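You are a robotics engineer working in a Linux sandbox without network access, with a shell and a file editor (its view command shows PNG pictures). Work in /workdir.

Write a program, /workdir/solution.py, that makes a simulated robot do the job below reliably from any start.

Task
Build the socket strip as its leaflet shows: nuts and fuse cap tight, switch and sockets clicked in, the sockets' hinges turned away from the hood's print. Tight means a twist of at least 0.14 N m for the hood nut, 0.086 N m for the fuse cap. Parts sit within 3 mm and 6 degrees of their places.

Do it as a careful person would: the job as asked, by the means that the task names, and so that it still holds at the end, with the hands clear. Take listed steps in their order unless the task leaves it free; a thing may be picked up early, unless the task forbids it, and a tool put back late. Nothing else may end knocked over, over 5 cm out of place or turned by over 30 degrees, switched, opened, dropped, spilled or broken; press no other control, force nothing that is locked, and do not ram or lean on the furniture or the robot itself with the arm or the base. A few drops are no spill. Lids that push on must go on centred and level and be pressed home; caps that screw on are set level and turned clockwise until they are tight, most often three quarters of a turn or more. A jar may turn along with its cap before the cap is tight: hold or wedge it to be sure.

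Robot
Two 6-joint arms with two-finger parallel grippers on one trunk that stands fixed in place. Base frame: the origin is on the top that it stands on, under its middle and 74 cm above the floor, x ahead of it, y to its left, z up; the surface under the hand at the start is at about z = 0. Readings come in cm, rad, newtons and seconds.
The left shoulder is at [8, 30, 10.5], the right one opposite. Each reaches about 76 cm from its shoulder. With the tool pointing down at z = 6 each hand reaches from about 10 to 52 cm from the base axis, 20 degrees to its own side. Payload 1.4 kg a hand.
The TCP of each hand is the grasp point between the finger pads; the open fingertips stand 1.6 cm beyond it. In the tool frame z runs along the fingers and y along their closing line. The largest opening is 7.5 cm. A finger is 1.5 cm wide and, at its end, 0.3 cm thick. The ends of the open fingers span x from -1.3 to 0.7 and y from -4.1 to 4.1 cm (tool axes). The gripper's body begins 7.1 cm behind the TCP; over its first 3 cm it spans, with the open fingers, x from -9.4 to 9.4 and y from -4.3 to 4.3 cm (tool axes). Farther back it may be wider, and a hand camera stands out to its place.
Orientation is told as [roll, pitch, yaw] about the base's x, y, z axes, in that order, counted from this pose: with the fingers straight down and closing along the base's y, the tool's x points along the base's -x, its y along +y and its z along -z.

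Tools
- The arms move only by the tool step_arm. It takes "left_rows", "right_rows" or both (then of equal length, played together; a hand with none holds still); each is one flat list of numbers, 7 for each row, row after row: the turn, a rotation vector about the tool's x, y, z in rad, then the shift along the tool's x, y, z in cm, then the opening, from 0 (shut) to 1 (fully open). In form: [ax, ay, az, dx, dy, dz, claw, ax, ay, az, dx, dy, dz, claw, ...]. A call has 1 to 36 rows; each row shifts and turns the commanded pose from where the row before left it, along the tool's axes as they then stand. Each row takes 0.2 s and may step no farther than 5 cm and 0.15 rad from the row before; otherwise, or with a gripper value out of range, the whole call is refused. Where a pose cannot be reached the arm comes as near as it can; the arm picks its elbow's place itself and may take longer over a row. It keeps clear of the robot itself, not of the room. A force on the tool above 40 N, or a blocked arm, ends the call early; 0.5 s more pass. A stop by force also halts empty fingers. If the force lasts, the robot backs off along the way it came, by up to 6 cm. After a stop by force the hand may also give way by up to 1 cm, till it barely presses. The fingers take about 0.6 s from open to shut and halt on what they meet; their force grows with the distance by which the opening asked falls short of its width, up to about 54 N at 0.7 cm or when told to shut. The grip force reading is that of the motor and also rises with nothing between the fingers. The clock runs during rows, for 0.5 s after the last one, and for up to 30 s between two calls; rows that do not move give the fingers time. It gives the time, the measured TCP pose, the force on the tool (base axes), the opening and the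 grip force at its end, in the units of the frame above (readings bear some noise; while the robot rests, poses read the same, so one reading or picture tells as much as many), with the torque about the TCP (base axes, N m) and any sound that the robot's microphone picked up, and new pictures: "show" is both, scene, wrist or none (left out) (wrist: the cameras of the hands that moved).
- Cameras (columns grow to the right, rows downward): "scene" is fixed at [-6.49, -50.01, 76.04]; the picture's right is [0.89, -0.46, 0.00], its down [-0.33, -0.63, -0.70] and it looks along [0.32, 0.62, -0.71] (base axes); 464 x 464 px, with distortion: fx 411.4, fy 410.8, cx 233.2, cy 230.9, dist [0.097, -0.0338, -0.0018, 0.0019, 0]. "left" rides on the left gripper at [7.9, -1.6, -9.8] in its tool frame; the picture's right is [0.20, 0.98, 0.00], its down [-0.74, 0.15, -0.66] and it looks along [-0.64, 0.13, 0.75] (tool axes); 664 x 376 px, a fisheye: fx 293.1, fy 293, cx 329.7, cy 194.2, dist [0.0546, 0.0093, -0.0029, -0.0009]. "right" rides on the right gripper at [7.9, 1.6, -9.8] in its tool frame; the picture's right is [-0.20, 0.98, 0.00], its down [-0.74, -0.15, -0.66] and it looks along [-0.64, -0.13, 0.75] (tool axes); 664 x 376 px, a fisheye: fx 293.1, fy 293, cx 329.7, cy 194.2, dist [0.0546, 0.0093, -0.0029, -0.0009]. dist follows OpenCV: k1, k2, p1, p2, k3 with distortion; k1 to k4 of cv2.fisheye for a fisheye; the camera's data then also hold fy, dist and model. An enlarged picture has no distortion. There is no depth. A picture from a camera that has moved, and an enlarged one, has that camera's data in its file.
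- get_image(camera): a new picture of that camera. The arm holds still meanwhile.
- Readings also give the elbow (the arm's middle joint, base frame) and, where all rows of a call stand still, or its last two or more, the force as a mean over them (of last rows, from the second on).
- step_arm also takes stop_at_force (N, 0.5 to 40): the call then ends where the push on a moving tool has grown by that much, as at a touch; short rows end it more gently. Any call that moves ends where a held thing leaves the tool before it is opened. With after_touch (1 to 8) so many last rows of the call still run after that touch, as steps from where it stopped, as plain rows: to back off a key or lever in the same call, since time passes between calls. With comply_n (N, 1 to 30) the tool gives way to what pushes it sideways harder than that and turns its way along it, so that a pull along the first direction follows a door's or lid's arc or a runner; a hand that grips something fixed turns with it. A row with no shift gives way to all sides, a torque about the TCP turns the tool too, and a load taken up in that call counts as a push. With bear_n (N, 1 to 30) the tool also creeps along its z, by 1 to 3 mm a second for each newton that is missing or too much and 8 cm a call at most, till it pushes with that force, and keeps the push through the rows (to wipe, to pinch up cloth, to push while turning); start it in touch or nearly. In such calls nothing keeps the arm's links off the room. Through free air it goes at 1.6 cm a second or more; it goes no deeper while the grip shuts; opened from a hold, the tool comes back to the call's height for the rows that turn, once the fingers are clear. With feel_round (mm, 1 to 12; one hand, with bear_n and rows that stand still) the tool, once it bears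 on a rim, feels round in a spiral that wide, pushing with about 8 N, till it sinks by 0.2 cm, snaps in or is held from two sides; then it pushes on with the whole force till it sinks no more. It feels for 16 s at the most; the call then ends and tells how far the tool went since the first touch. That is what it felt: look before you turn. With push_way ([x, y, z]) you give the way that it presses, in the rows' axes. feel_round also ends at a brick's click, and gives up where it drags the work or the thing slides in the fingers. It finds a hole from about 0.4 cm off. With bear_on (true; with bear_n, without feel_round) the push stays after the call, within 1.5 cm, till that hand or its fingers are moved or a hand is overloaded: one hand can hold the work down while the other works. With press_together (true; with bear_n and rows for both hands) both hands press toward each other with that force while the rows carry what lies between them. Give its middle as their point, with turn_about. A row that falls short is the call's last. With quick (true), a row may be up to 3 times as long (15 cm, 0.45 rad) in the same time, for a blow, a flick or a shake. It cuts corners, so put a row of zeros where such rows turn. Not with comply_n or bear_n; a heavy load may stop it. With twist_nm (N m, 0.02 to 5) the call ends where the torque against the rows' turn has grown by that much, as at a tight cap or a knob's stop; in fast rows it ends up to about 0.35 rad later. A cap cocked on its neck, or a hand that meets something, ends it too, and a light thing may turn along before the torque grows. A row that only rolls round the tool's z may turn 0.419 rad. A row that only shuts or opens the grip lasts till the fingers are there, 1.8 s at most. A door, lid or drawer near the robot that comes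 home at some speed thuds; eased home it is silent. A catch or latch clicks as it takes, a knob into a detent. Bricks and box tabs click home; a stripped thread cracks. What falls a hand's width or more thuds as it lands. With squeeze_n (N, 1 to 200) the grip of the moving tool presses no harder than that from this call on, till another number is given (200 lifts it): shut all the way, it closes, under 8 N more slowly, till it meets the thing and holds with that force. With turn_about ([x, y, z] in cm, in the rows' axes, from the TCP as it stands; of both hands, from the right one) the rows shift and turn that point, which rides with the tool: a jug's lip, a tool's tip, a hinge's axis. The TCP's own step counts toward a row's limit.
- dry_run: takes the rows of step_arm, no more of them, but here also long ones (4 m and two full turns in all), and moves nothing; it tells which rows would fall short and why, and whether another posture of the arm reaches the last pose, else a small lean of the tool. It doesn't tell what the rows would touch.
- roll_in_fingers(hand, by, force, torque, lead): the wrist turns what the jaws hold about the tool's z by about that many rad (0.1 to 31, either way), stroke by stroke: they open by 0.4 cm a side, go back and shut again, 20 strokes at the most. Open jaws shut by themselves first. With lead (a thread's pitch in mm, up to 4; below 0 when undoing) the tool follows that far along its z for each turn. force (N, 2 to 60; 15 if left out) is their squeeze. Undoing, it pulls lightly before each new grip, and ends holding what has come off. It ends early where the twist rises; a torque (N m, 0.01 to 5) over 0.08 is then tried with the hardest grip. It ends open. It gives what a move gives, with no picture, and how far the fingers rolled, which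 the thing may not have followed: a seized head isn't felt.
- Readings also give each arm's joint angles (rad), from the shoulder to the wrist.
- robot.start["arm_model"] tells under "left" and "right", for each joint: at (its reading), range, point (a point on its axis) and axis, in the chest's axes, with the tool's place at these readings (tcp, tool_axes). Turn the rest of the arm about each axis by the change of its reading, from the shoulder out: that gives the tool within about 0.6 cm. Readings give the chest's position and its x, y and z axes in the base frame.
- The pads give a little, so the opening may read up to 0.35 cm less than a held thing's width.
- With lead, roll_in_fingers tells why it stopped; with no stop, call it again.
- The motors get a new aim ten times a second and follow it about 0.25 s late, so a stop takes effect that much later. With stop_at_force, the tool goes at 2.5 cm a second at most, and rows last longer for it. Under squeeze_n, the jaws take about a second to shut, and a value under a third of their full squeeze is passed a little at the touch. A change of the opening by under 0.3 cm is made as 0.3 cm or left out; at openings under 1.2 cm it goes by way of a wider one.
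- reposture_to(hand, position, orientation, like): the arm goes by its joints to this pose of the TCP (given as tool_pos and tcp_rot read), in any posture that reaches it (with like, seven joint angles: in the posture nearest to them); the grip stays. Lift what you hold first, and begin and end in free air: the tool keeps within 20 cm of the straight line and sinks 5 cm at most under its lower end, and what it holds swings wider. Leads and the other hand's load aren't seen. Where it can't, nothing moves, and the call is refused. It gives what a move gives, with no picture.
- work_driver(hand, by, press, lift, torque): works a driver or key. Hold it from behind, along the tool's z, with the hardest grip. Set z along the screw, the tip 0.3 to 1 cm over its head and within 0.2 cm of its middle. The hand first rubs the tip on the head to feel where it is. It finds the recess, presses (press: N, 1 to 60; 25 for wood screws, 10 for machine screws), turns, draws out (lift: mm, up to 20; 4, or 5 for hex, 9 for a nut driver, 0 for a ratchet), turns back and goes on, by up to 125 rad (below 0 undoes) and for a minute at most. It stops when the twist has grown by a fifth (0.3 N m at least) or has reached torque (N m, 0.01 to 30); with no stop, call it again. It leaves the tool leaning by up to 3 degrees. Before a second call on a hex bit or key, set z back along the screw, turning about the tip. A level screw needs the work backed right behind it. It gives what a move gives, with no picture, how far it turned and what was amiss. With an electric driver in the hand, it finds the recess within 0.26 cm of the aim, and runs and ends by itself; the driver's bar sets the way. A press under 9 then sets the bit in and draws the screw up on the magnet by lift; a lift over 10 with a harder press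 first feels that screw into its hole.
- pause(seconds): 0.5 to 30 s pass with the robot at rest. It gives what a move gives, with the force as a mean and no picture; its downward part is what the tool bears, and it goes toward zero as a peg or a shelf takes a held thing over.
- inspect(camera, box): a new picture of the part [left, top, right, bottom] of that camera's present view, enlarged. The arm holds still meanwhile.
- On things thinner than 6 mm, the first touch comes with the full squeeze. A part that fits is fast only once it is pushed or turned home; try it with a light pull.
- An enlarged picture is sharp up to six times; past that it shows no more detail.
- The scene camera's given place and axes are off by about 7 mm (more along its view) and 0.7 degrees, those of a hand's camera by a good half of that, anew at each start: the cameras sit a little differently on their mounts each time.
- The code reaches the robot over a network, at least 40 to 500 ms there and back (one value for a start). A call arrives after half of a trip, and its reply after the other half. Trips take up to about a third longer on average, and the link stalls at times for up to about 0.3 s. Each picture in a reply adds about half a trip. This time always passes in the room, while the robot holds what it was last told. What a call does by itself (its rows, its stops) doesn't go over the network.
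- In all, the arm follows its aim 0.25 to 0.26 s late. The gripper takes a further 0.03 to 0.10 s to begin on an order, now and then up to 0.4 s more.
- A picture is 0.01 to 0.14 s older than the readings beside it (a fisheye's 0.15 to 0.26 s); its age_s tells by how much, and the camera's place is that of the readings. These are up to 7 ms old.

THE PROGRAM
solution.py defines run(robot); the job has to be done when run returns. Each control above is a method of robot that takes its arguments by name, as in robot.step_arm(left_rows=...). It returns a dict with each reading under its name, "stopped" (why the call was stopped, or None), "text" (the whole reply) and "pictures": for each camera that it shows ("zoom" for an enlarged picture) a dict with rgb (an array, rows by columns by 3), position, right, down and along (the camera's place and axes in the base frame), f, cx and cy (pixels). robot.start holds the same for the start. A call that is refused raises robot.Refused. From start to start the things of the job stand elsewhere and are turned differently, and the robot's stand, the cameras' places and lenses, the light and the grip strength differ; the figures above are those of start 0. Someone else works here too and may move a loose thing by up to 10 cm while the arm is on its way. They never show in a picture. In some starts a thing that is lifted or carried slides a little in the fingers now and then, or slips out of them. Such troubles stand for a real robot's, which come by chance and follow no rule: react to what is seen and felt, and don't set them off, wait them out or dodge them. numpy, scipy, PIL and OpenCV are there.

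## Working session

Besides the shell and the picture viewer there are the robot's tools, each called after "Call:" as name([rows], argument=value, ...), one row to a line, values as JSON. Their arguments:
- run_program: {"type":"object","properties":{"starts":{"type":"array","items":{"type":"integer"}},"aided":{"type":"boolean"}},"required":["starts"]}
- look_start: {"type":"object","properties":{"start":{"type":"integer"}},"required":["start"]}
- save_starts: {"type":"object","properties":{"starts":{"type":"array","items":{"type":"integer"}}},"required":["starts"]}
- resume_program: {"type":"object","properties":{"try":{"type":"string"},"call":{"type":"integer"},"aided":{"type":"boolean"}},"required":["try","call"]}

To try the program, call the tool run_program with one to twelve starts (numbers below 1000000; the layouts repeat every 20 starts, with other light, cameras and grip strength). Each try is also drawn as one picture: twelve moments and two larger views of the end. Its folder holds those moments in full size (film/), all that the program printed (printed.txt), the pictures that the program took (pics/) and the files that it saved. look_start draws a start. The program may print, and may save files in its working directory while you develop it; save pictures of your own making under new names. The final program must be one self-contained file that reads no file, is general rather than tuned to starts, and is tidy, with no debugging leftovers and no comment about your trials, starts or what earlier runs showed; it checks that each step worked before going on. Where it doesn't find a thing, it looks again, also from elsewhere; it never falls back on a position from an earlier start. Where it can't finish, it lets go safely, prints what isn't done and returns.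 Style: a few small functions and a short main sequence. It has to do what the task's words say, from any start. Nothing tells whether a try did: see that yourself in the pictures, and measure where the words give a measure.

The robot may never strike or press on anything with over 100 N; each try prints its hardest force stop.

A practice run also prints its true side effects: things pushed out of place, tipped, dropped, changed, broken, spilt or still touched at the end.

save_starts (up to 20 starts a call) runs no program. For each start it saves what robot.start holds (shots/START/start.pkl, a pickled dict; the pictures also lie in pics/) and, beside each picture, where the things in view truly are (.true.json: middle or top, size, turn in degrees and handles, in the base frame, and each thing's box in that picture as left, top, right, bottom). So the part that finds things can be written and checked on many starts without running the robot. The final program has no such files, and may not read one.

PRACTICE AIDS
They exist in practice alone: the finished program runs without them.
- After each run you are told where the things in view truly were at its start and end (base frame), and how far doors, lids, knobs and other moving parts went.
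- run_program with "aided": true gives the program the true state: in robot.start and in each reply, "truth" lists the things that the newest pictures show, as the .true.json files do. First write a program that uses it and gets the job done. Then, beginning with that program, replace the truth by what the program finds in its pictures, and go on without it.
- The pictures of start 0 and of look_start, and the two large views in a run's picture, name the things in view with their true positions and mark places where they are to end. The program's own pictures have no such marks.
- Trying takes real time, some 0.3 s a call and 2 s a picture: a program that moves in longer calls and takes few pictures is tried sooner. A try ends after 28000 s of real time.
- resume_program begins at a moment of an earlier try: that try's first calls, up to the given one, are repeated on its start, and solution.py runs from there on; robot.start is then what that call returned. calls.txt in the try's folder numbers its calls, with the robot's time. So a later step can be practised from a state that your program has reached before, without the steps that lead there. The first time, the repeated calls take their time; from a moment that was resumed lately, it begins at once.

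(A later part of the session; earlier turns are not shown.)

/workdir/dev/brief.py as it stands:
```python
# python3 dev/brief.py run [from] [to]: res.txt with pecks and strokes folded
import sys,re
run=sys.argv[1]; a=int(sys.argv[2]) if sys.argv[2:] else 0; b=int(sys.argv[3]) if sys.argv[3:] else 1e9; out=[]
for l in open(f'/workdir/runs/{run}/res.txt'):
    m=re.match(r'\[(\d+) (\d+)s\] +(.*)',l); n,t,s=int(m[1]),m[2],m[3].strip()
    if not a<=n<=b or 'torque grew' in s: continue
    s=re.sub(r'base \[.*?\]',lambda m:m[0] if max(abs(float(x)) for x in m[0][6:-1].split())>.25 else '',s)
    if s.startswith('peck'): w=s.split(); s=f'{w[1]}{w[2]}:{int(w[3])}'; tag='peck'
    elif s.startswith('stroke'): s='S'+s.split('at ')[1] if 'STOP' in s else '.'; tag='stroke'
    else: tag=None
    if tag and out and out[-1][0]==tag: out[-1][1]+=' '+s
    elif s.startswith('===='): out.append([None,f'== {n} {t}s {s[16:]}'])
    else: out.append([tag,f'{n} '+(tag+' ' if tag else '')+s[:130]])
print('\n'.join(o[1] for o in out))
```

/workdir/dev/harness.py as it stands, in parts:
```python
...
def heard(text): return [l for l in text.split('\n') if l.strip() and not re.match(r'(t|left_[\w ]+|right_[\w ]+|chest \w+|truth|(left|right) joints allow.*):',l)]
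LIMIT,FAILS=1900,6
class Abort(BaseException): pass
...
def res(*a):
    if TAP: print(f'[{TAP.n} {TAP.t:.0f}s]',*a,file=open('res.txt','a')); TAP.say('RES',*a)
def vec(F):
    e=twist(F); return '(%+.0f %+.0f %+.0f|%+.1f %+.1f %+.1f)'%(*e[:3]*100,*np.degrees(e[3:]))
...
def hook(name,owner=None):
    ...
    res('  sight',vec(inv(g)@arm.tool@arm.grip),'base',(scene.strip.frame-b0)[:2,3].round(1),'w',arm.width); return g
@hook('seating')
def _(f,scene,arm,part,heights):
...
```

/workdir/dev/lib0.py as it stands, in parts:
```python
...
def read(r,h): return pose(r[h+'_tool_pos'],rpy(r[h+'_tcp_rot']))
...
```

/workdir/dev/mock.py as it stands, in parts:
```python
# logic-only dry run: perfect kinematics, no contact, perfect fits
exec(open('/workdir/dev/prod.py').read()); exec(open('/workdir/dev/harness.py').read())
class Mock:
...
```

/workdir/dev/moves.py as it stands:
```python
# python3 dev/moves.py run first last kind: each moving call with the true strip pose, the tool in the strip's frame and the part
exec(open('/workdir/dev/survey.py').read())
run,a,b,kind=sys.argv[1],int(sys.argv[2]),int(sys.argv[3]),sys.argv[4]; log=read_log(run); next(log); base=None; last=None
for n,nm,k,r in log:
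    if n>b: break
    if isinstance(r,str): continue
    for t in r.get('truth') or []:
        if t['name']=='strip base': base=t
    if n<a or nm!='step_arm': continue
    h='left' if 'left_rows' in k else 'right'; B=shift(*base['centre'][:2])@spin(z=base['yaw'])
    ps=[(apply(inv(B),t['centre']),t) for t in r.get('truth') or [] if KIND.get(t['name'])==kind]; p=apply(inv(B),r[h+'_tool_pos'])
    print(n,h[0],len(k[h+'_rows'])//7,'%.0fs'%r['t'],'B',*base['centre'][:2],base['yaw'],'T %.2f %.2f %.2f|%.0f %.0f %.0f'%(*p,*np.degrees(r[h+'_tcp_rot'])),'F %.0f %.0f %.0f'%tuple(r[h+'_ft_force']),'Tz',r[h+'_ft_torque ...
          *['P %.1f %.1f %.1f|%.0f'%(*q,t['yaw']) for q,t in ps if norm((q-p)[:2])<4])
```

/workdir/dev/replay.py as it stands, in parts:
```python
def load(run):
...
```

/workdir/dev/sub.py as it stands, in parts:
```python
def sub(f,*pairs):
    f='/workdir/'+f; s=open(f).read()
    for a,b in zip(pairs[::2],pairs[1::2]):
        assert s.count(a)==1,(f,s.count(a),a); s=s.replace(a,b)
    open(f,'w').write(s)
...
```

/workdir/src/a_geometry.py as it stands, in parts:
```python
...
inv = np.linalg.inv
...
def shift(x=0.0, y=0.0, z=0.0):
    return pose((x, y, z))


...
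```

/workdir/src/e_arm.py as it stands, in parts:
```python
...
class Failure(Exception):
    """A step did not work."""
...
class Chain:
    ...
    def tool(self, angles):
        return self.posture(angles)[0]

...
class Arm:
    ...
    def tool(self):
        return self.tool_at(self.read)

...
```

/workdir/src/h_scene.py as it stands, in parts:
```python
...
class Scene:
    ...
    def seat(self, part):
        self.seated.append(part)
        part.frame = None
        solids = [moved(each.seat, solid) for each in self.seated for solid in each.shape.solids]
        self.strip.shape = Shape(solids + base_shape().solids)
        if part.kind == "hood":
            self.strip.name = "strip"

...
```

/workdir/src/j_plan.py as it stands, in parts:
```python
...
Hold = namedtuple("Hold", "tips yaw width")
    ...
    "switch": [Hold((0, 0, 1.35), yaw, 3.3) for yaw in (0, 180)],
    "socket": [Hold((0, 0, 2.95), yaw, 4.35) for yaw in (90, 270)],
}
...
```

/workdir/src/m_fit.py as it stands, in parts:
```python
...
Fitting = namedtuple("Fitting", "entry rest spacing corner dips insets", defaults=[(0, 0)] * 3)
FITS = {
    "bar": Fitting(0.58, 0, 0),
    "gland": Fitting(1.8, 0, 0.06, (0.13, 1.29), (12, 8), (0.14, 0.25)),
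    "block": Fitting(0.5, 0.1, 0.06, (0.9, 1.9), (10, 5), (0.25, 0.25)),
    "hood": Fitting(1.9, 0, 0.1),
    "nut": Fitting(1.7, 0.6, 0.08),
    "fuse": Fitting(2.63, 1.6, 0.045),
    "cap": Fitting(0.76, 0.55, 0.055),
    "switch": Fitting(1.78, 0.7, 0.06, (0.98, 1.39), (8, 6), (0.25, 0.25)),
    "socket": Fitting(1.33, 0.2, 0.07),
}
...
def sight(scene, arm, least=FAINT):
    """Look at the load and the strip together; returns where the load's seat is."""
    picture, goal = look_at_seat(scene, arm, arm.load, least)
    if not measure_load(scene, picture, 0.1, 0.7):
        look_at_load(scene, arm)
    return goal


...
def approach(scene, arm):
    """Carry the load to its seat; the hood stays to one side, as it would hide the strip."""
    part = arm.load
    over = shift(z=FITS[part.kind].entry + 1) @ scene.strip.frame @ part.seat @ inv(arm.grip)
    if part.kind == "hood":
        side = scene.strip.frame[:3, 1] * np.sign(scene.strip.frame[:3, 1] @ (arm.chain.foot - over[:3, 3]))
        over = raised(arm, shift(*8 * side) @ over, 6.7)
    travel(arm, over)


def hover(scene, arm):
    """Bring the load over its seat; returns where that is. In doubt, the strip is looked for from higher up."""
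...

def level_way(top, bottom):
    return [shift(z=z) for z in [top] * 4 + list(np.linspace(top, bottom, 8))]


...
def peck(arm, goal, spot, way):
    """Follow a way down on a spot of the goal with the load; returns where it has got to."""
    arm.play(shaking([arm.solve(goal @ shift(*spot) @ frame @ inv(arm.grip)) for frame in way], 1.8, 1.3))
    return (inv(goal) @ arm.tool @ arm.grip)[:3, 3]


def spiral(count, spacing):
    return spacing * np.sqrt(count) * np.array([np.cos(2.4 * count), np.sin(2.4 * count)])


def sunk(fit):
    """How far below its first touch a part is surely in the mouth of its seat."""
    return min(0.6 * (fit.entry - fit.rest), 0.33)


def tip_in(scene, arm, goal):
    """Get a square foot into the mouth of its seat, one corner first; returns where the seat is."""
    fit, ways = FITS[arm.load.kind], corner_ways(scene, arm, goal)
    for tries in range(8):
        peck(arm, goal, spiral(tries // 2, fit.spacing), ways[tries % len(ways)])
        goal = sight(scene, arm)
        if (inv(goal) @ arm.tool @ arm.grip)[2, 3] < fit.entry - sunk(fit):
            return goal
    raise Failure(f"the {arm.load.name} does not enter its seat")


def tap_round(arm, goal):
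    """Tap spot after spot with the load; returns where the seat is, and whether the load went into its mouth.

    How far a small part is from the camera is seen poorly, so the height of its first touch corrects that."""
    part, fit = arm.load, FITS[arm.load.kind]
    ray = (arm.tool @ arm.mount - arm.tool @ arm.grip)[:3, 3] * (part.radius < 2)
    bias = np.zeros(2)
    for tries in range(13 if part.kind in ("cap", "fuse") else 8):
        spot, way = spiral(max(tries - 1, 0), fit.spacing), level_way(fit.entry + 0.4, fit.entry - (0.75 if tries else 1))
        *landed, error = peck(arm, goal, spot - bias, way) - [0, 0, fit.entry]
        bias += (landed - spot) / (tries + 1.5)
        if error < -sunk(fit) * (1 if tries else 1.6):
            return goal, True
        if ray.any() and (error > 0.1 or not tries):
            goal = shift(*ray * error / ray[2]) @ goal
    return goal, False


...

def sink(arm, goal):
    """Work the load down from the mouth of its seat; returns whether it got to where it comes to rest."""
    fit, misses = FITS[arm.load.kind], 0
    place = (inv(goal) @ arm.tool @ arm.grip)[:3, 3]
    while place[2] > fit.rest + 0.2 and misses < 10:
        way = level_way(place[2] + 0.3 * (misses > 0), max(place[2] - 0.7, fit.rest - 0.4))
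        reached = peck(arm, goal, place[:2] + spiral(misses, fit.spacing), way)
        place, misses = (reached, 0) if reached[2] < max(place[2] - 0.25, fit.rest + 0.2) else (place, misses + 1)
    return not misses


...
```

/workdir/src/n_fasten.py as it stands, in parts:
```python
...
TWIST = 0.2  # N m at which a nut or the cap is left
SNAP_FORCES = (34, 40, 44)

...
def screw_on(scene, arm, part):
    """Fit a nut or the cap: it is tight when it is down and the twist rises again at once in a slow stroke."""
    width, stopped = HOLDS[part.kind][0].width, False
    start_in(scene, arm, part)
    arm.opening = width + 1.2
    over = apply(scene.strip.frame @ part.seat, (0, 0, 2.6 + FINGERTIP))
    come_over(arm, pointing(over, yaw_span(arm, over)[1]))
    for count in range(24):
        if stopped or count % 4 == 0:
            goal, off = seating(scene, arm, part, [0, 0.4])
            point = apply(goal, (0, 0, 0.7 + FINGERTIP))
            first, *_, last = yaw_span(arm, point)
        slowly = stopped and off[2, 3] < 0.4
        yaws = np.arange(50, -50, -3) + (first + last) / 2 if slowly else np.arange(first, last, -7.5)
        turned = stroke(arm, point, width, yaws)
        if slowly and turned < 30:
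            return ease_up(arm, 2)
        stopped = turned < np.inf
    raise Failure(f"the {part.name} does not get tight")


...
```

View /tmp/a.png

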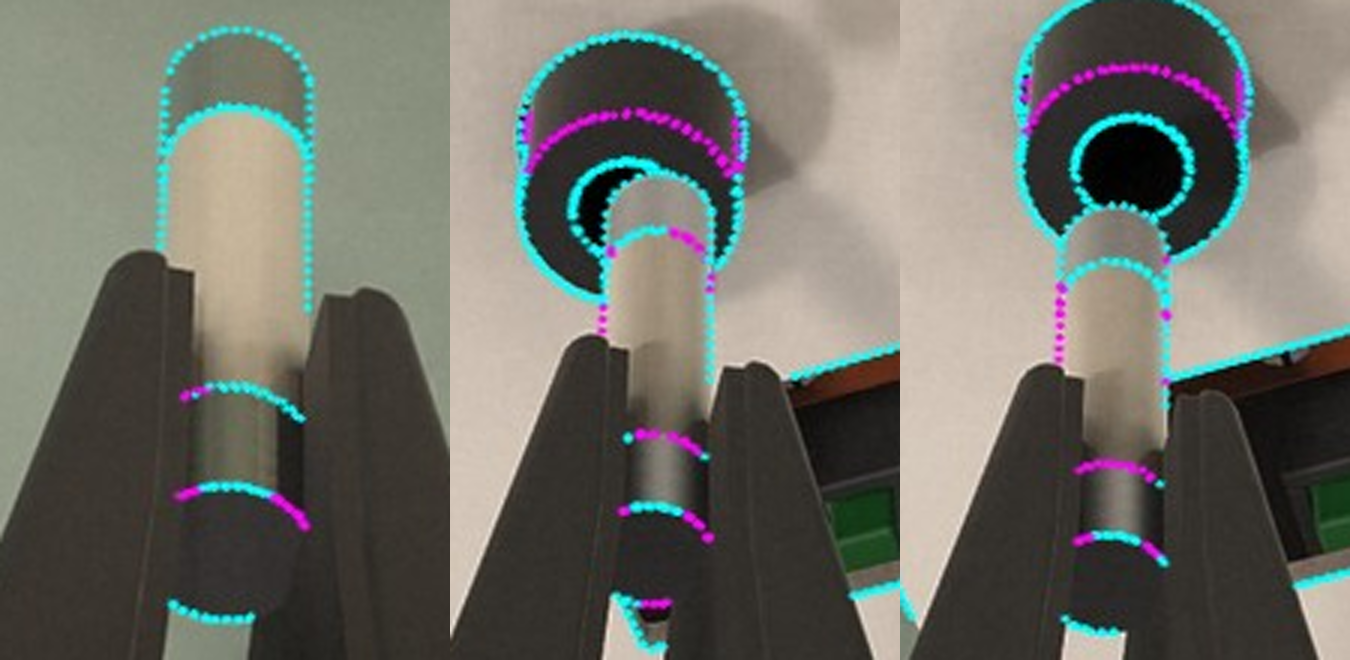

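```bash
cd /workdir && export OMP_NUM_THREADS=1 && python3 dev/moves.py 039_start200 577 600 socket | cut -c1-200; echo; python3 dev/moves.py 039_start200 623 637 socket | cut -c1-200; echo;  python3 dev/moves.py 039_start200 648 682 socket | cut -c1-200; python3 - <<'E'
import cv2,numpy as np
ims=[cv2.imread(f'/workdir/runs/039_start200/fit{n:04d}.jpg') for n in (578,624,650,669)]
cv2.imwrite('/tmp/a.png',np.vstack([np.hstack(ims[:2]),np.hstack(ims[2:])]))
E
```

```text
577 l 10 1370s B 30.0 9.0 -85.0 T -1.46 -0.18 8.46|-1 2 4 F 1 -1 1 Tz -0.01 w 4.31  P -1.4 -0.1 5.8|-85
579 l 13 1376s B 30.0 9.0 -85.0 T -1.37 -0.06 7.51|-1 1 5 F 2 -1 6 Tz -0.03 w 4.31  P -1.4 0.1 4.9|-85
580 l 13 1379s B 30.0 9.0 -85.0 T -1.43 -0.08 7.58|-1 1 5 F 2 -1 5 Tz -0.02 w 4.31  P -1.5 0.1 4.9|-85
581 l 13 1382s B 30.0 9.0 -85.0 T -1.44 -0.04 7.58|-1 1 5 F 2 -1 6 Tz -0.03 w 4.31  P -1.5 0.1 4.9|-85
582 l 13 1385s B 30.0 9.0 -85.0 T -1.48 -0.27 7.60|-1 1 5 F 0 2 4 Tz -0.07 w 4.31  P -1.6 -0.1 5.0|-84
583 l 13 1388s B 30.0 9.0 -85.0 T -1.35 -0.00 7.55|-1 1 5 F 0 1 4 Tz -0.01 w 4.31  P -1.4 0.2 4.9|-84
584 l 13 1392s B 30.0 9.0 -85.0 T -1.46 -0.06 7.60|-1 1 5 F -1 -1 4 Tz 0.01 w 4.31  P -1.5 0.1 5.0|-85
585 l 13 1395s B 30.0 9.0 -85.0 T -1.32 -0.09 7.52|-1 1 5 F 2 -0 5 Tz -0.01 w 4.31  P -1.4 0.1 4.9|-84
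586 l 13 1398s B 30.0 9.0 -85.0 T -1.47 -0.03 7.57|-1 1 5 F 2 -1 6 Tz 0.0 w 4.31  P -1.5 0.1 4.9|-85
587 l 7 1400s B 30.0 9.0 -85.0 T -1.46 -0.11 8.58|-1 2 5 F 1 1 1 Tz 0.04 w 4.31  P -1.5 0.0 5.9|-85
589 l 13 1407s B 30.0 9.0 -85.0 T -1.37 -0.09 7.54|-1 1 5 F 1 -0 7 Tz 0.03 w 4.31  P -1.5 0.1 4.9|-84
590 l 13 1410s B 30.0 9.0 -85.0 T -1.34 -0.22 6.96|-1 1 5 F -3 2 -0 Tz 0.03 w 4.31  P -1.4 0.0 4.3|-84
591 l 13 1413s B 30.0 9.0 -85.0 T -1.34 -0.14 6.35|-1 1 5 F 1 -1 1 Tz 0.0 w 4.31  P -1.4 0.0 3.7|-84
592 l 1 1415s B 30.0 9.0 -85.0 T -1.31 -0.18 6.35|-1 1 5 F 2 -1 2 Tz -0.06 w 4.3  P -1.4 0.0 3.7|-84
593 l 7 1417s B 30.0 9.0 -85.0 T -1.51 -0.28 5.55|0 2 5 F 0 0 28 Tz -0.07 w 4.3  P -1.4 0.0 3.5|-84
594 l 3 1418s B 30.0 9.0 -85.0 T -1.31 -0.18 6.17|-1 1 5 F -2 1 3 Tz -0.03 w 4.3  P -1.4 0.0 3.5|-84
596 l 4 1421s B 30.0 9.0 -85.0 T -1.36 -0.15 6.40|-1 2 5 F -1 -1 -4 Tz 0.02 w 4.3  P -1.4 0.1 3.7|-84
598 l 3 1424s B 30.1 8.9 -85.0 T -1.30 -0.08 6.22|-1 1 5 F 3 -2 2 Tz 0.04 w 4.3  P -1.4 0.1 3.5|-84
599 l 1 1424s B 30.1 8.9 -85.0 T -1.31 -0.09 6.22|-1 1 5 F -1 0 -1 Tz 0.02 w 4.3  P -1.4 0.1 3.5|-84
600 l 1 1425s B 30.1 8.9 -85.0 T -1.32 -0.09 6.23|-1 1 5 F 0 0 0 Tz 0.0 w 5.1  P -1.4 0.1 3.5|-84

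623 l 10 1475s B 30.1 8.9 -85.0 T 4.07 -0.41 8.94|-1 2 4 F 3 -2 4 Tz -0.05 w 4.31  P 4.1 -0.4 5.9|-85
625 l 13 1482s B 30.1 8.9 -85.0 T 3.96 -0.43 8.89|-2 2 4 F 1 -0 12 Tz 0.0 w 4.31  P 4.1 -0.4 6.0|-85
626 l 13 1485s B 30.1 8.9 -85.0 T 4.03 -0.32 8.89|-2 2 4 F 0 -0 9 Tz -0.01 w 4.31  P 4.1 -0.3 5.9|-85
627 l 13 1488s B 30.1 8.9 -85.0 T 4.02 -0.24 8.87|-2 3 4 F 0 -0 10 Tz 0.0 w 4.31  P 4.1 -0.3 5.9|-85
628 l 13 1492s B 30.2 8.9 -85.0 T 4.26 0.28 7.94|-2 2 4 F 3 -1 7 Tz -0.03 w 4.31  P 4.3 0.4 4.9|-85
629 l 13 1495s B 30.2 8.9 -84.0 T 4.31 0.21 7.93|-2 2 4 F 1 -2 4 Tz -0.01 w 4.31  P 4.4 0.3 4.9|-85
630 l 13 1498s B 30.2 8.9 -84.0 T 4.10 0.18 7.93|-2 1 4 F 1 -2 6 Tz -0.03 w 4.31  P 4.2 0.4 4.9|-85
631 l 13 1502s B 30.2 8.9 -84.0 T 4.26 0.12 7.94|-2 1 5 F 2 -1 5 Tz -0.03 w 4.31  P 4.3 0.4 4.9|-84
632 l 13 1505s B 30.2 8.9 -84.0 T 4.18 0.16 7.92|-2 1 4 F 1 -1 5 Tz 0.04 w 4.31  P 4.2 0.4 4.9|-85
633 l 7 1507s B 30.2 8.9 -84.0 T 4.12 -0.19 8.69|-1 2 4 F 2 -1 0 Tz 0.0 w 4.31  P 4.0 0.1 5.7|-85
635 l 13 1514s B 30.2 8.9 -84.0 T 4.29 -0.22 7.84|-2 1 4 F -1 0 4 Tz -0.02 w 4.31  P 4.2 0.1 4.9|-85
636 l 13 1517s B 30.2 8.9 -84.0 T 4.24 -0.31 7.15|-2 1 4 F -3 2 -1 Tz 0.03 w 4.31  P 4.3 -0.1 4.1|-85
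637 l 13 1520s B 30.2 8.9 -85.0 T 4.26 -0.17 6.69|-2 1 4 F 1 -0 2 Tz -0.02 w 4.31  P 4.2 0.0 3.7|-85

649 l 33 1541s B 30.3 8.8 -84.0 T 24.01 -11.44 7.38|2 -2 177 F 0 -2 1 Tz 0.04 w 5.7  P 23.9 -11.4 1.8|88
651 l 1 1544s B 30.3 8.8 -84.0 T 23.98 -11.58 5.10|1 -2 177 F 1 -3 2 Tz 0.06 w 5.7  P 23.9 -11.4 1.8|88
652 l 9 1546s B 30.3 8.8 -84.0 T 23.90 -11.64 4.75|1 -2 177 F -1 2 -1 Tz 0.03 w 5.7  P 23.9 -11.4 1.8|88
653 l 9 1549s B 30.3 8.8 -84.0 T 24.04 -11.74 4.63|1 -2 177 F 1 -3 1 Tz -0.04 w 5.7  P 23.9 -11.4 1.8|88
654 l 1 1550s B 30.3 8.8 -84.0 T 23.98 -11.69 4.84|1 -2 177 F -2 6 -2 Tz -0.02 w 4.88  P 23.9 -11.4 2.1|88
655 l 1 1551s B 30.3 8.8 -84.0 T 24.13 -11.64 4.86|1 -2 177 F 1 -3 2 Tz 0.0 w 5.88  P 23.9 -11.4 1.8|88
656 l 10 1554s B 30.3 8.8 -84.0 T 24.07 -11.63 7.86|1 -2 177 F -2 8 -3 Tz 0.03 w 5.88  P 23.9 -11.4 1.8|88
657 l 4 1555s B 30.3 8.8 -84.0 T 23.99 -11.67 8.88|2 -2 177 F 2 -6 2 Tz -0.04 w 5.88  P 23.9 -11.4 1.8|88
659 l 9 1558s B 30.3 8.8 -84.0 T 1.04 -5.06 14.57|-0 12 -162 F 1 -3 2 Tz -0.04 w 7.48 
662 l 10 1563s B 30.3 8.8 -84.0 T 23.95 -11.32 7.50|2 -1 177 F 2 -1 2 Tz 0.03 w 5.73  P 23.9 -11.4 1.8|88
664 l 1 1566s B 30.3 8.8 -84.0 T 24.05 -11.51 5.14|1 -2 177 F 2 -3 2 Tz 0.04 w 5.73  P 23.9 -11.4 1.8|88
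665 l 1 1567s B 30.3 8.8 -84.0 T 24.07 -11.58 5.09|1 -2 176 F 0 2 1 Tz -0.02 w 4.3  P 23.9 -11.5 1.8|88
666 l 7 1569s B 30.3 8.8 -84.0 T 23.90 -11.49 11.08|6 -0 176 F 2 -6 2 Tz -0.01 w 4.3  P 24.0 -11.5 7.7|88
668 l 32 1576s B 30.3 8.8 -84.0 T 9.62 -0.09 9.13|-2 2 4 F 1 -1 0 Tz -0.04 w 4.3  P 9.7 0.1 5.9|-85
671 l 25 1585s B 30.3 8.8 -84.0 T 0.79 -4.40 14.45|-0 12 -161 F 3 -3 2 Tz -0.02 w 4.3  P 0.6 -3.7 11.8|110
673 l 25 1593s B 30.3 8.8 -84.0 T 9.82 -0.29 9.28|-1 1 4 F 4 -4 1 Tz -0.06 w 4.3  P 9.9 -0.1 6.0|-85
675 l 13 1599s B 30.3 8.8 -84.0 T 9.79 -0.14 8.07|-3 2 4 F 1 -1 4 Tz -0.03 w 4.3  P 9.9 0.1 4.9|-85
676 l 13 1602s B 30.3 8.8 -84.0 T 9.67 -0.19 8.12|-2 2 4 F 1 0 5 Tz -0.03 w 4.3  P 9.8 -0.0 5.0|-84
677 l 13 1605s B 30.3 8.8 -84.0 T 9.62 -0.18 8.12|-2 2 4 F -2 3 2 Tz -0.03 w 4.3  P 9.7 0.1 5.0|-84
678 l 13 1609s B 30.3 8.8 -84.0 T 9.71 -0.23 8.11|-2 2 4 F 2 -2 5 Tz -0.05 w 4.3  P 9.8 0.1 5.0|-84
679 l 13 1612s B 30.3 8.8 -84.0 T 9.82 -0.16 8.10|-2 2 4 F 3 -3 4 Tz 0.0 w 4.3  P 9.9 0.1 4.9|-84
680 l 13 1615s B 30.3 8.8 -84.0 T 9.52 -0.24 8.13|-2 2 4 F 2 -1 4 Tz -0.01 w 4.3  P 9.6 -0.1 5.0|-84
681 l 13 1618s B 30.3 8.8 -84.0 T 9.81 -0.25 7.46|-2 2 4 F 2 -1 1 Tz -0.01 w 4.3  P 9.9 -0.0 4.3|-84
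682 l 13 1622s B 30.3 8.8 -84.0 T 9.80 -0.27 6.89|-2 2 5 F 0 0 1 Tz -0.03 w 4.3  P 9.9 -0.0 3.7|-84
```

View /tmp/a.png

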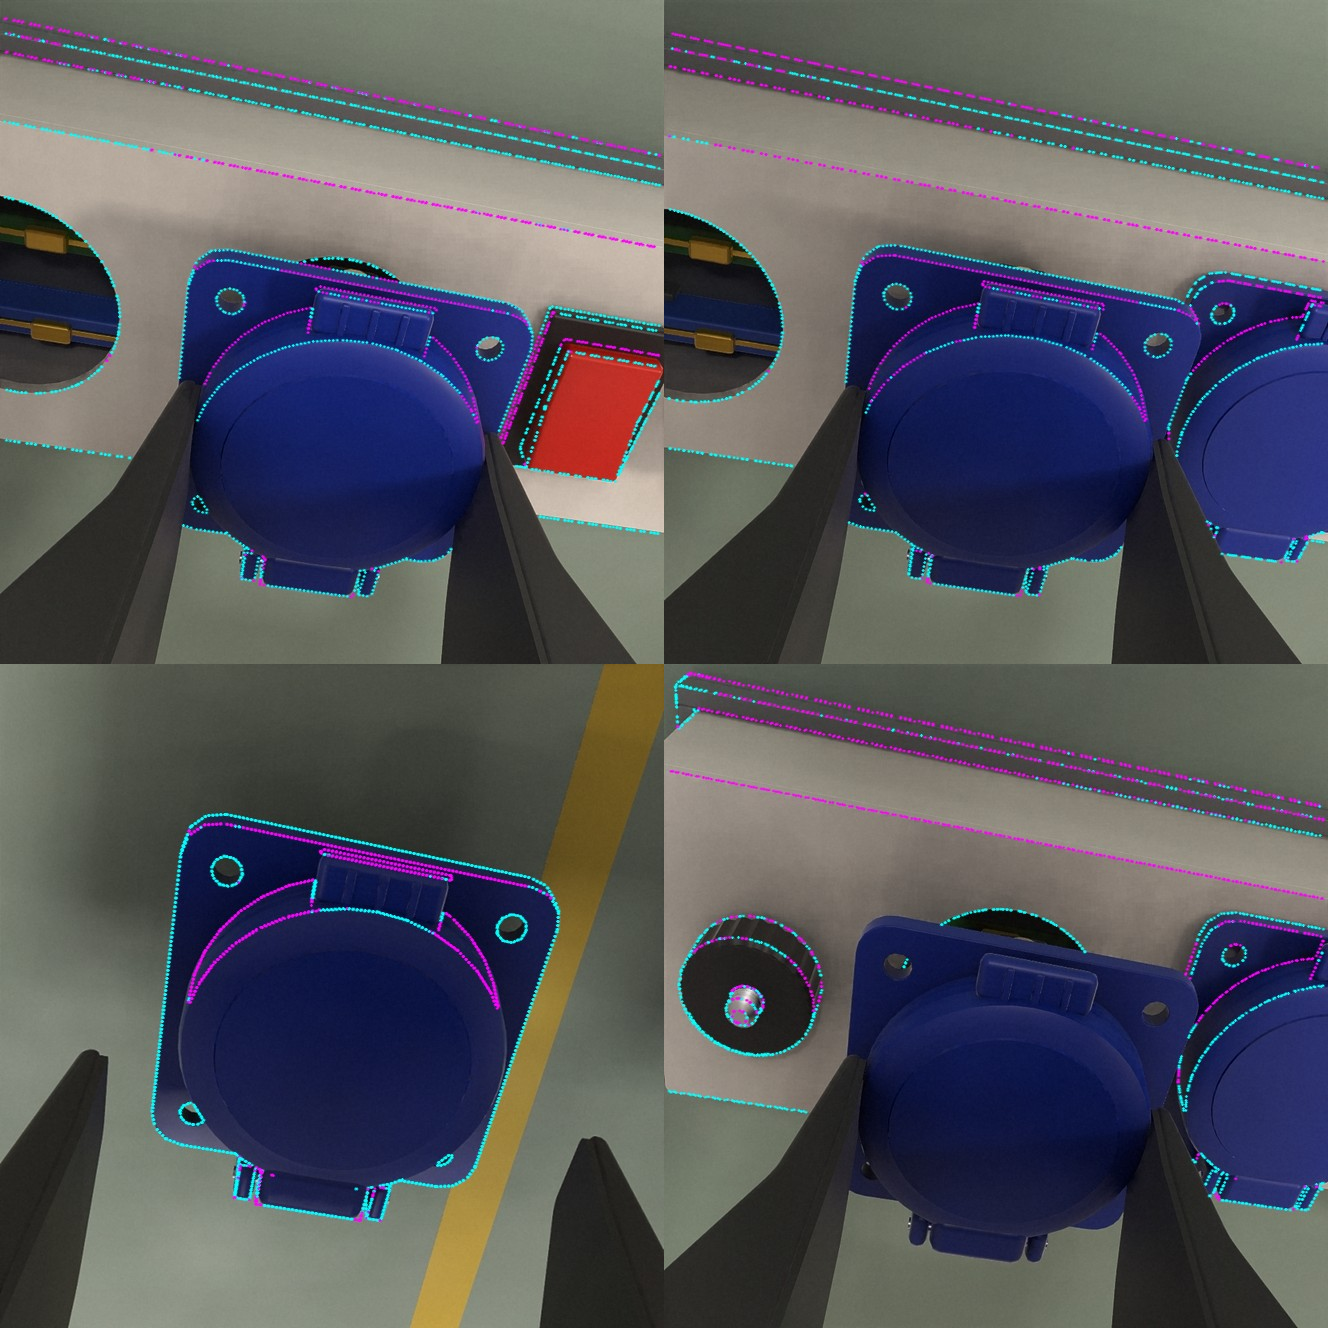

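```bash
cd /workdir && for s in 200 201 204 205 207 208 212 219; do echo "--$s"; python3 dev/brief.py 038_start$s | awk '/^==/{on=($4=="hood"||$4=="nut")} on' | grep -E "^==|peck|sight|FAIL" | cut -c1-190; done; for s in 200 201 204 205 207 208 212 219; do ls -la --time-style=full-iso runs/038_start$s/*.pkl | sort -k6,7 | awk '{print $7}' | sed -n '1p;$p' | cut -c1-8 | tr '\n' ' '; tail -1 runs/038_start$s/res.txt; done; free -m
```

```text
--200
== 168 336s hood
179 sight (-15 -809 +576|-0.5 +1.2 +0.3)  w 5.97
182 peck +6-1:188 +8-3:189 +2+3:191 +10-10:191 +8+4:188 +1+3:174 +16-12:192 +1+13:123 -0+10:67 -16+9:32 -19+8:29 -22+11:28 -17+0:29 -1+15:1
== 198 411s nut
208 sight (-9 -20 +259|-0.7 +0.6 +0.1)  w 2.02
209 peck +1-9:87 +4-13:31
== 286 655s nut
299 sight (-31 +17 +276|-2.1 -0.4 +0.2)  w 2.05
300 peck -3+14:84 -2+17:44
--201
== 170 324s hood
181 sight (-5 -798 +591|-0.7 +0.7 -0.1)  w 5.98
184 peck +4+1:93 +5+5:48 +12+8:24 +7+5:26 +14-5:25 +11+8:26 -1-2:-5
== 193 374s nut
202 sight (-9 +37 +233|-1.4 +1.1 -0.6)  w 2.0
203 peck -11+2:146 -3+6:109 -8-0:65
== 282 628s nut
292 sight (+33 +1 +279|-0.8 +0.3 -1.0)  w 2.02
293 peck -3-2:87 -2-5:49
--204
== 188 381s hood
197 sight (-2 -809 +600|-0.4 +0.2 +0.4)  w 5.96
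200 peck +7+3:190 +3-0:189 -4+5:152 +3-7:76 -1-3:22 -9-1:-2
== 208 425s nut
217 sight (+23 +1 +228|+1.0 -0.8 -0.7)  w 2.02
218 peck -0-4:78
286 FAILURE the strip is not where it was
== 309 701s nut
335 sight (+64 -67 +216|-1.0 -1.0 -2.2) base [ 0.3 -0.2] w 2.06
336 peck +2+6:141 +11+11:170 -4+10:120 -9+16:76
--205
== 175 362s hood
200 sight (+160 -798 +565|+0.5 +0.7 -0.2) base [0.1 1.9] w 5.98
203 peck +9+11:178 +13+12:179 +10+11:179 +0-7:154 -3-12:84 -4-16:34 -3-16:33 -4-9:30 +2-18:31 +8-12:31 -1-14:31 +14-24:30 -1-16:26 +5-26:30 +26-17:28 -9-16:31
218 FAILURE the hood does not go down
261 sight (-31 -790 +603|-0.3 +1.2 +1.6)  w 5.98
264 peck -4+1:113 -1-4:50 -5-3:46 -10-4:-1
== 270 579s nut
279 sight (-6 -20 +288|+0.3 -0.4 +0.3)  w 2.01
280 peck +7-11:151 +11+2:170 -5-3:105 +1-8:56
== 359 833s nut
371 sight (+16 +75 +290|-1.4 +1.3 -1.1)  w 2.01
372 peck +11+10:129 -4+9:106 +2+15:75
--207
--208
--212
== 185 356s hood
194 sight (-2 +813 +614|-0.2 -1.0 +1.5)  w 5.97
197 peck +15-13:171 +4-4:157 -8+15:122 -11+12:109 -10+18:103 -10+9:100 -11+20:99 -21+23:103 +5+9:44 +10+12:-7
== 209 420s nut
233 sight (-42 +4 +212|-1.0 +0.6 +0.2)  w 2.09
234 peck +2+14:138 +5+3:110 +1+4:51
== 312 712s nut
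334 sight (+26 -35 +246|-0.3 +0.3 -1.3) base [-0.2  0.3] w 2.09
335 peck +10-4:95 +13-4:42
--219
== 219 474s hood
230 sight (-20 -795 +591|-0.2 +1.5 +0.0)  w 5.98
233 peck +17-5:185 +14-4:187 +11+2:187 +10-22:195 +35+6:193 +16-6:187 +39-10:193 +24+18:194
242 sight (-20 -805 +644|-0.7 +1.7 -0.5)  w 5.98
245 peck +14-1:209 +14-4:210 +17-2:210 +25-9:210 +32+7:218 +19+6:208 +33-15:216 +19+15:217
254 sight (-23 -807 +580|-0.9 +1.4 -0.6)  w 5.98
257 peck +16-3:187 +16-1:189 +7-0:181 -0-23:198 +29+12:195 +14-3:187 +36-9:197 +5+24:176
266 sight (+11 -799 +587|-0.6 +2.2 -0.1)  w 5.98
268 FAILURE the hood does not enter its seat
303 sight (+43 -803 +591|-0.2 -3.4 +0.3)  w 5.98
306 peck +8-2:187 +7-12:136 +4-18:70 +16-20:59 +13-16:58 +11-21:57 +11-9:54 -10-27:54 +14-36:52 -1-18:20
== 318 719s nut
329 sight (-35 +21 +281|+0.3 +0.4 -0.6)  w 2.07
330 peck -3-1:148 +2-4:113 +9-9:76
== 412 980s nut
438 sight (+41 +38 +240|+1.2 +1.3 +1.5) base [-0.  -0.3] w 2.07
439 peck +4-2:119 +13-8:112 +15-1:53
18:24:09 18:52:05 [464 1073s] END cpu 58
18:23:27 18:52:49 [477 1090s] END cpu 56
18:23:40 18:55:04 [505 1192s] END cpu 68
18:23:28 19:08:33 [665 1613s] END cpu 109
18:23:15 18:43:56 [328 765s] END cpu 67
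18:23:56 18:29:28 [183 332s] END cpu 34
18:23:32 18:53:37 [496 1143s] END cpu 63
18:25:02 19:01:24 [623 1521s] END cpu 78
               total        used        free      shared  buff/cache   available
Mem:            3984         330        3560          13         332        3653
Swap:              0           0           0
```

```bash
cd /workdir && export OMP_NUM_THREADS=1 && cat dev/sub.py && python3 - <<'E'
exec(open('/workdir/dev/sub.py').read())
s=open('src/m_fit.py').read()
a=s.index('def tap_round'); b=s.index('def sink')
s=s[:a]+'''def tap_round(arm, goal, spots, drop):
    """Tap spot after spot with the load; returns whether it went down by the drop into the mouth of its seat."""
    fit, bias = FITS[arm.load.kind], np.zeros(2)
    for tries, spot in enumerate(spots):
        top = max(offset(arm, goal)[2], fit.entry + 0.4)
        *landed, height = peck(arm, goal, spot - bias, level_way(top, fit.entry - max(drop + 0.45, 0.75)))
        if height < fit.entry - drop:
            return True
        bias += np.clip(landed - spot, -0.2, 0.2) / (tries + 1.5)
    return False


def sight_in_touch(scene, arm):
    """Where the seat is, seen with the load on its rim; that height corrects the distance, which is seen poorly."""
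    goal = sight(scene, arm)
    ray, error = (arm.tool @ arm.mount - arm.tool @ arm.grip)[:3, 3], offset(arm, goal)[2] - FITS[arm.load.kind].entry
    return shift(*ray / ray[2] * error * (abs(error) < 0.45)) @ goal


def tap_in(scene, arm, goal):
    """Get the load into the mouth of its seat; returns where that is.

    The cap drops so little that it first touches beside the mouth, to have a height to compare with."""
    kind, fit = arm.load.kind, FITS[arm.load.kind]
    if kind != "hood" and tap_round(arm, goal, [np.array([0.2 * (kind == "cap"), 0])], 0.53):
        return goal
    for turn in range(3 if kind == "hood" else 6):
        if kind == "hood":
            goal, spots = hover(scene, arm) if turn else goal, [spiral(max(count - 1, 0), fit.spacing) for count in range(8)]
        else:
            goal, spots = sight_in_touch(scene, arm), [spiral(6 * turn + count, fit.spacing * count / 5) for count in range(6)]
        if tap_round(arm, goal, spots, sunk(fit)):
            return goal
    raise Failure(f"the {arm.load.name} does not enter its seat")


'''+s[b:]
s=s.replace('''def level_way(top, bottom):
    return [shift(z=z) for z in [top] * 4 + list(np.linspace(top, bottom, 8))]''','''def offset(arm, goal):
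    """Where the load is from its goal."""
    return (inv(goal) @ arm.tool @ arm.grip)[:3, 3]


def level_way(top, bottom):
    return [shift(z=z) for z in [top] * 4 + list(np.linspace(top, bottom, max(8, int((top - bottom) / 0.17))))]''')
s=s.replace('''1.8, 1.3))
    return (inv(goal) @ arm.tool @ arm.grip)[:3, 3]''','''1.8, 1.3))
    return offset(arm, goal)''')
s=s.replace("if (inv(goal) @ arm.tool @ arm.grip)[2, 3] < fit.entry - sunk(fit):","if offset(arm, goal)[2] < fit.entry - sunk(fit):")
s=s.replace("    place = (inv(goal) @ arm.tool @ arm.grip)[:3, 3]\n","    place = offset(arm, goal)\n")
s=s.replace('''"fuse": Fitting(2.63, 1.6, 0.045),
    "cap": Fitting(0.76, 0.55, 0.055),''','''"fuse": Fitting(2.63, 1.6, 0.035),
    "cap": Fitting(0.76, 0.55, 0.035),''').replace('"socket": Fitting(1.33, 0.2, 0.07)','"socket": Fitting(1.33, 0.2, 0.035)').replace('"nut": Fitting(1.7, 0.6, 0.08)','"nut": Fitting(1.7, 0.6, 0.06)')
s=s.replace('''    """Carry the load to its seat; the hood stays to one side, as it would hide the strip."""
    part = arm.load
    over = shift(z=FITS[part.kind].entry + 1) @''','''    """Carry the load to its seat. A socket's pins need more height; the hood stays aside, as it would hide the strip."""
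    part = arm.load
    over = shift(z=FITS[part.kind].entry + (1.8 if part.kind == "socket" else 1)) @''')
open('src/m_fit.py','w').write(s)
s=open('src/j_plan.py').read(); s=s.replace('Hold((0, 0, 2.95), yaw, 4.35)','Hold((0, 0, 3.07), yaw, 4.35)'); open('src/j_plan.py','w').write(s)
s=open('src/n_fasten.py').read()
s=s.replace('SNAP_FORCES = (34, 40, 44)','SNAP_FORCES = (37, 41, 45)').replace("slowly = stopped and off[2, 3] < 0.4","slowly = stopped and (off[2, 3] < 0.3 or count > 5)")
open('src/n_fasten.py','w').write(s)
s=open('dev/harness.py').read(); s=s.replace('LIMIT,FAILS=1900,6','LIMIT,FAILS=2400,8')
s=s.replace("""@hook('seating')""","""@hook('sight_in_touch')
def _(f,scene,arm):
    g=f(scene,arm); res('  touch',vec(inv(g)@arm.tool@arm.grip)); return g
@hook('seating')""")
open('dev/harness.py','w').write(s)
E
python3 dev/build.py; python3 dev/mock.py 5 | tail -3; time python3 dev/plan_all.py 2>&1 | tail -30
```

```text
def sub(f,*pairs):
    f='/workdir/'+f; s=open(f).read()
    for a,b in zip(pairs[::2],pairs[1::2]):
        assert s.count(a)==1,(f,s.count(a),a); s=s.replace(a,b)
    open(f,'w').write(s)
def cut(f,start,end,new):
    """replace from the text start up to (not including) the text end (None: to the end)"""
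    f='/workdir/'+f; s=open(f).read(); assert s.count(start)==1,(f,s.count(start),start); i=s.index(start); j=len(s) if end is None else s.index(end,i+1)
    open(f,'w').write(s[:i]+new+s[j:])
unused: ['_', 'run'] lines 1981 longest 130
1215.7999999999993 {'step': 447, 'inspect': 91, 'dry': 30}
0 bar:L4 bar:L1 bar:L4 gla:L1 blo:L1 hoo:L1 nut:L2 nut:R1 fus:L1 cap:L1 swi:L1 soc:L3 soc:r0,0/1>L1 soc:R2 cpu4
1 bar:L4 bar:L2 bar:L4 gla:L1 blo:L1 hoo:L1 nut:L1 nut:L1 fus:L1 cap:r20,0/2>L2 swi:L1 soc:r10,0/1>L1 soc:r0,0/1>L1 soc:l10,0/2>L1 cpu18
2 bar:L4 bar:L1 bar:L4 gla:L1 blo:L1 hoo:L1 nut:r20,0/2>L1 nut:R1 fus:L1 cap:L3 swi:L1 soc:r0,0/1>L1 soc:l10,0/1>L1 soc:R5 cpu13
3 bar:L4 bar:L1 bar:L4 gla:L2 block? hoo:L1 nut:L2 nut:L1 fus:L1 cap:L1 swi:L1 soc:l0,0/1>L1 soc:L1 soc:r0,-8/3>L1 cpu8
4 bar:L4 bar:L7 bar:L4 gla:L2 blo:l20,0/4>L1 hoo:L1 nut:L1 nut:l20,0/2>L1 fus:L1 cap:l40,0/9>L1 swi:L1 soc:r0,0/1>L1 soc:L1 soc:r0,0/1>L1 cpu21
5 bar:L4 bar:L2 bar:L14 gla:L1 blo:L3 hoo:L1 nut:L2 nut:L1 fus:L1 cap:L1 swi:r0,0/1>L1 soc:L1 soc:r10,0/2>L1 soc:R7 cpu12
6 bar:L4 bar:L1 bar:L4 gla:L1 blo:L3 hoo:L1 nut:L1 nut:R1 fus:L2 cap:L1 swi:L1 soc:L1 soc:L2 soc:r0,0/1>R3 cpu6
7 bar:L4 bar:L2 bar:L4 gla:L1 blo:L1 hoo:L1 nut:L1 nut:L1 fus:L1 cap:r0,0/1>L2 swi:L1 soc:r0,0/1>L1 soc:r10,0/2>L1 soc:L2 cpu13
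8 bar:L4 bar:L1 bar:L4 gla:L3 blo:L1 hoo:L1 nut:L1 nut:L1 fus:L1 cap:L3 swi:l10,0/1>L1 soc:L1 soc:L1 soc:l0,0/1>L1 cpu9
9 bar:L5 bar:L1 bar:L4 gla:l0,8/3>L1 blo:L4 hoo:L1 nut:L1 nut:L4 fus:L1 cap:L1 swi:L1 soc:L1 soc:L1 soc:l0,0/1>L1 cpu8
10 bar:L4 bar:L1 bar:L4 gla:L1 blo:L1 hoo:L3 nut:r0,0/1>L1 nut:L1 fus:L1 cap:L1 swi:L1 soc:r0,0/1>L1 soc:r0,0/1>L1 soc:L2 cpu13
11 bar:L4 bar:L1 bar:L6 gla:L2 blo:L1 hoo:L1 nut:r20,0/3>L1 nut:R1 fus:L1 cap:L1 swi:l10,0/2>L1 soc:L1 soc:r0,0/1>L1 soc:r0,0/1>R3 cpu17
12 bar:L4 bar:L5 bar:L4 gla:l0,0/1>L1 blo:L1 hoo:L1 nut:l40,0/8>L1 nut:l20,0/17>L1 fus:L1 cap:L2 swi:L2 soc:L3 soc:l0,0/2>L1 soc:l0,0/1>L1 cpu16
13 bar:L4 bar:L1 bar:L6 gla:L3 blo:L3 hoo:L1 nut:L4 nut:L3 fus:L1 cap:L1 swi:L1 soc:l0,0/1>L1 soc:L1 soc:l10,0/1>L1 cpu9
14 bar:L4 bar:L1 bar:L4 gla:L1 blo:L1 hoo:L1 nut:L1 nut:l20,0/3>R1 fus:L1 cap:L1 swi:L1 soc:r0,0/1>L1 soc:r0,0/1>L1 soc:r10,0/1>L2 cpu17
15 bar:L5 bar:L1 bar:L4 gla:L1 blo:L1 hoo:L1 nut:L3t10 nut:L1 fus:L1 cap:L1 swi:L1 soc:l0,0/1>L1 soc:L3 soc:r10,0/1>L1 cpu7
16 bar:L4 bar:L1 bar:L4 gla:L1 blo:l20,0/5>L1 hoo:L1 nut:L1 nut:R1 fus:L1 cap:r0,0/1>L1 swi:L1 soc:L1 soc:r0,0/1>L1 soc:R2 cpu11
17 bar:L4 bar:L1 bar:L5 gla:L1 blo:L1 hoo:L1 nut:L1 nut? fus:L1 cap:L1 swi:L1 soc:r0,0/1>L1 soc:L1 soc:r10,0/2>L1 cpu10
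18 bar:L4 bar:L1 bar:L4 gla:L1 blo:L1 hoo:L2 nut:r0,0/1>L1 nut:R1 fus:L1 cap:L1 swi:r30,0/4>L1 soc:r0,0/1>L1 soc:r0,0/1>L1 soc:R5 cpu16
19 bar:L4 bar:L1 bar:L5 gla:l20,0/2>L1 blo:L1 hoo:L1 nut:L1 nut:R3 fus:L1 cap:L1 swi:L1 soc:R2 soc:R1 soc:r0,0/1>R1 cpu7
real	2m4.545s
user	3m56.041s
sys	0m0.685s
```

```bash
cd /workdir && export OMP_NUM_THREADS=1 && cat dev/fake.py; cat dev/test_survey.py | head -40
```

```text
# replays a recorded run: Fake(run,first) answers each call after `first` with the recorded reply
class Done(Exception): pass
def read_log(run):
    f=open(f'/workdir/runs/{run}/log.pkl','rb')
    while True:
        try: yield pickle.load(f)
        except EOFError: return
class Fake:
    class Refused(Exception): pass
    def __init__(s,run,first=0,last=10**9):
        s.log=read_log(run); s.start=_unpack(next(s.log)); s.first=first; s.last=last
    def __getattr__(s,name):
        def call(**k):
            for n,nm,kk,r in s.log:
                if n>s.last: break
                if n>s.first:
                    assert nm==name,(n,nm,name)
                    if isinstance(r,str): raise s.Refused(r)
                    return _unpack(r)
            raise Done
        return call
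def replay(run,first,last):
    """scene after replaying from a checkpoint (or the start) up to call last; also the frames of the stack"""
    d='/tmp/rp/'+run; os.makedirs(d,exist_ok=True); os.chdir(d); open('res.txt','w'); open('fits.pkl','w')
    try:
        if first: scene=resume(Fake(run,first,last),run,first,True); go_on(scene)
        else: scene=Scene(Tap(Fake(run,0,last),0,True)); survey(scene); go_on(scene)
    except Done as e:
        tb=e.__traceback__; stack={}
        while tb: stack[tb.tb_frame.f_code.co_name]=tb.tb_frame.f_locals; tb=tb.tb_next
        return scene,stack
    return scene,{}
exec(open('/workdir/dev/survey.py').read())
RUNS=[(f'013_start{n}',99) for n in(0,2,5,7,9,12,17,19)]+[(f'035_start{n}',0) for n in(101,104,105,109,112,119)]+[(f'036_start{n}',0) for n in(124,125,129,132,139)]
if sys.argv[1:]: RUNS=[(r.split('/')[-1],0) for a in sys.argv[1:] for r in sorted(glob.glob('/workdir/runs/'+a))]
def one(a):
    run,last=a; n=int(run.split('start')[1]); t0=time.process_time()
    if not last: last=min(int(l[1:].split()[0]) for l in open(f'/workdir/runs/{run}/res.txt') if 'place hood' in l)
    scene,pics=load_pictures(run,last); T=truth(n); want={}
    for t in T:
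        if t['name'] in KIND: want.setdefault(KIND[t['name']].replace('fuse','holder'),[]).append(flat(part_frame(t)))
    fit=scene.spot(pics,scene.strip,want['base'][0][:3,3]+[2,3,0],18); out=[run[:3]+'/%d base %.2f'%(n,fit.quality)]
    scene.place(scene.strip,fit.frame,pics); find_workplace(scene,pics)
    for part in [p for kind in SEARCH_ORDER for p in scene.parts if p.kind==kind]:
        args=(pics,part,apply(scene.workplace,WORK_AREA[0])[:2],WORK_AREA[1]); fit=scene.spot(*args)
        def right(F,yaw=True):
            part.frame=F; ok=any(norm(apply(F,part.centre)[:2]-apply(W,part.centre)[:2])<2.2 and (not yaw or part.is_near(W,9,20)) for W in want.get(part.name,[])); part.frame=None; return ok
        ok=fit.frame is not None and right(fit.frame)
        if not ok or fit.quality<SURE:
            rank=[i for i,(s,F) in enumerate(likely_places(*args,scene.obstacles(part))) if right(F[0],False)]
            out.append('%s %s%.2f%s%s'%(part.name,'' if ok else 'WRONG ' if part.name in want else '?',fit.quality,'' if ok else at(fit.frame),rank))
        if fit.quality>GOOD: scene.place(part,fit.frame,pics)
    find_workplace(scene,pics)
    return ', '.join(out)+' | wp '+at(scene.workplace)+' cpu%.0f'%(time.process_time()-t0)
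from multiprocessing import Pool
for l in Pool(2).imap(one,RUNS): print(l,flush=True)
```

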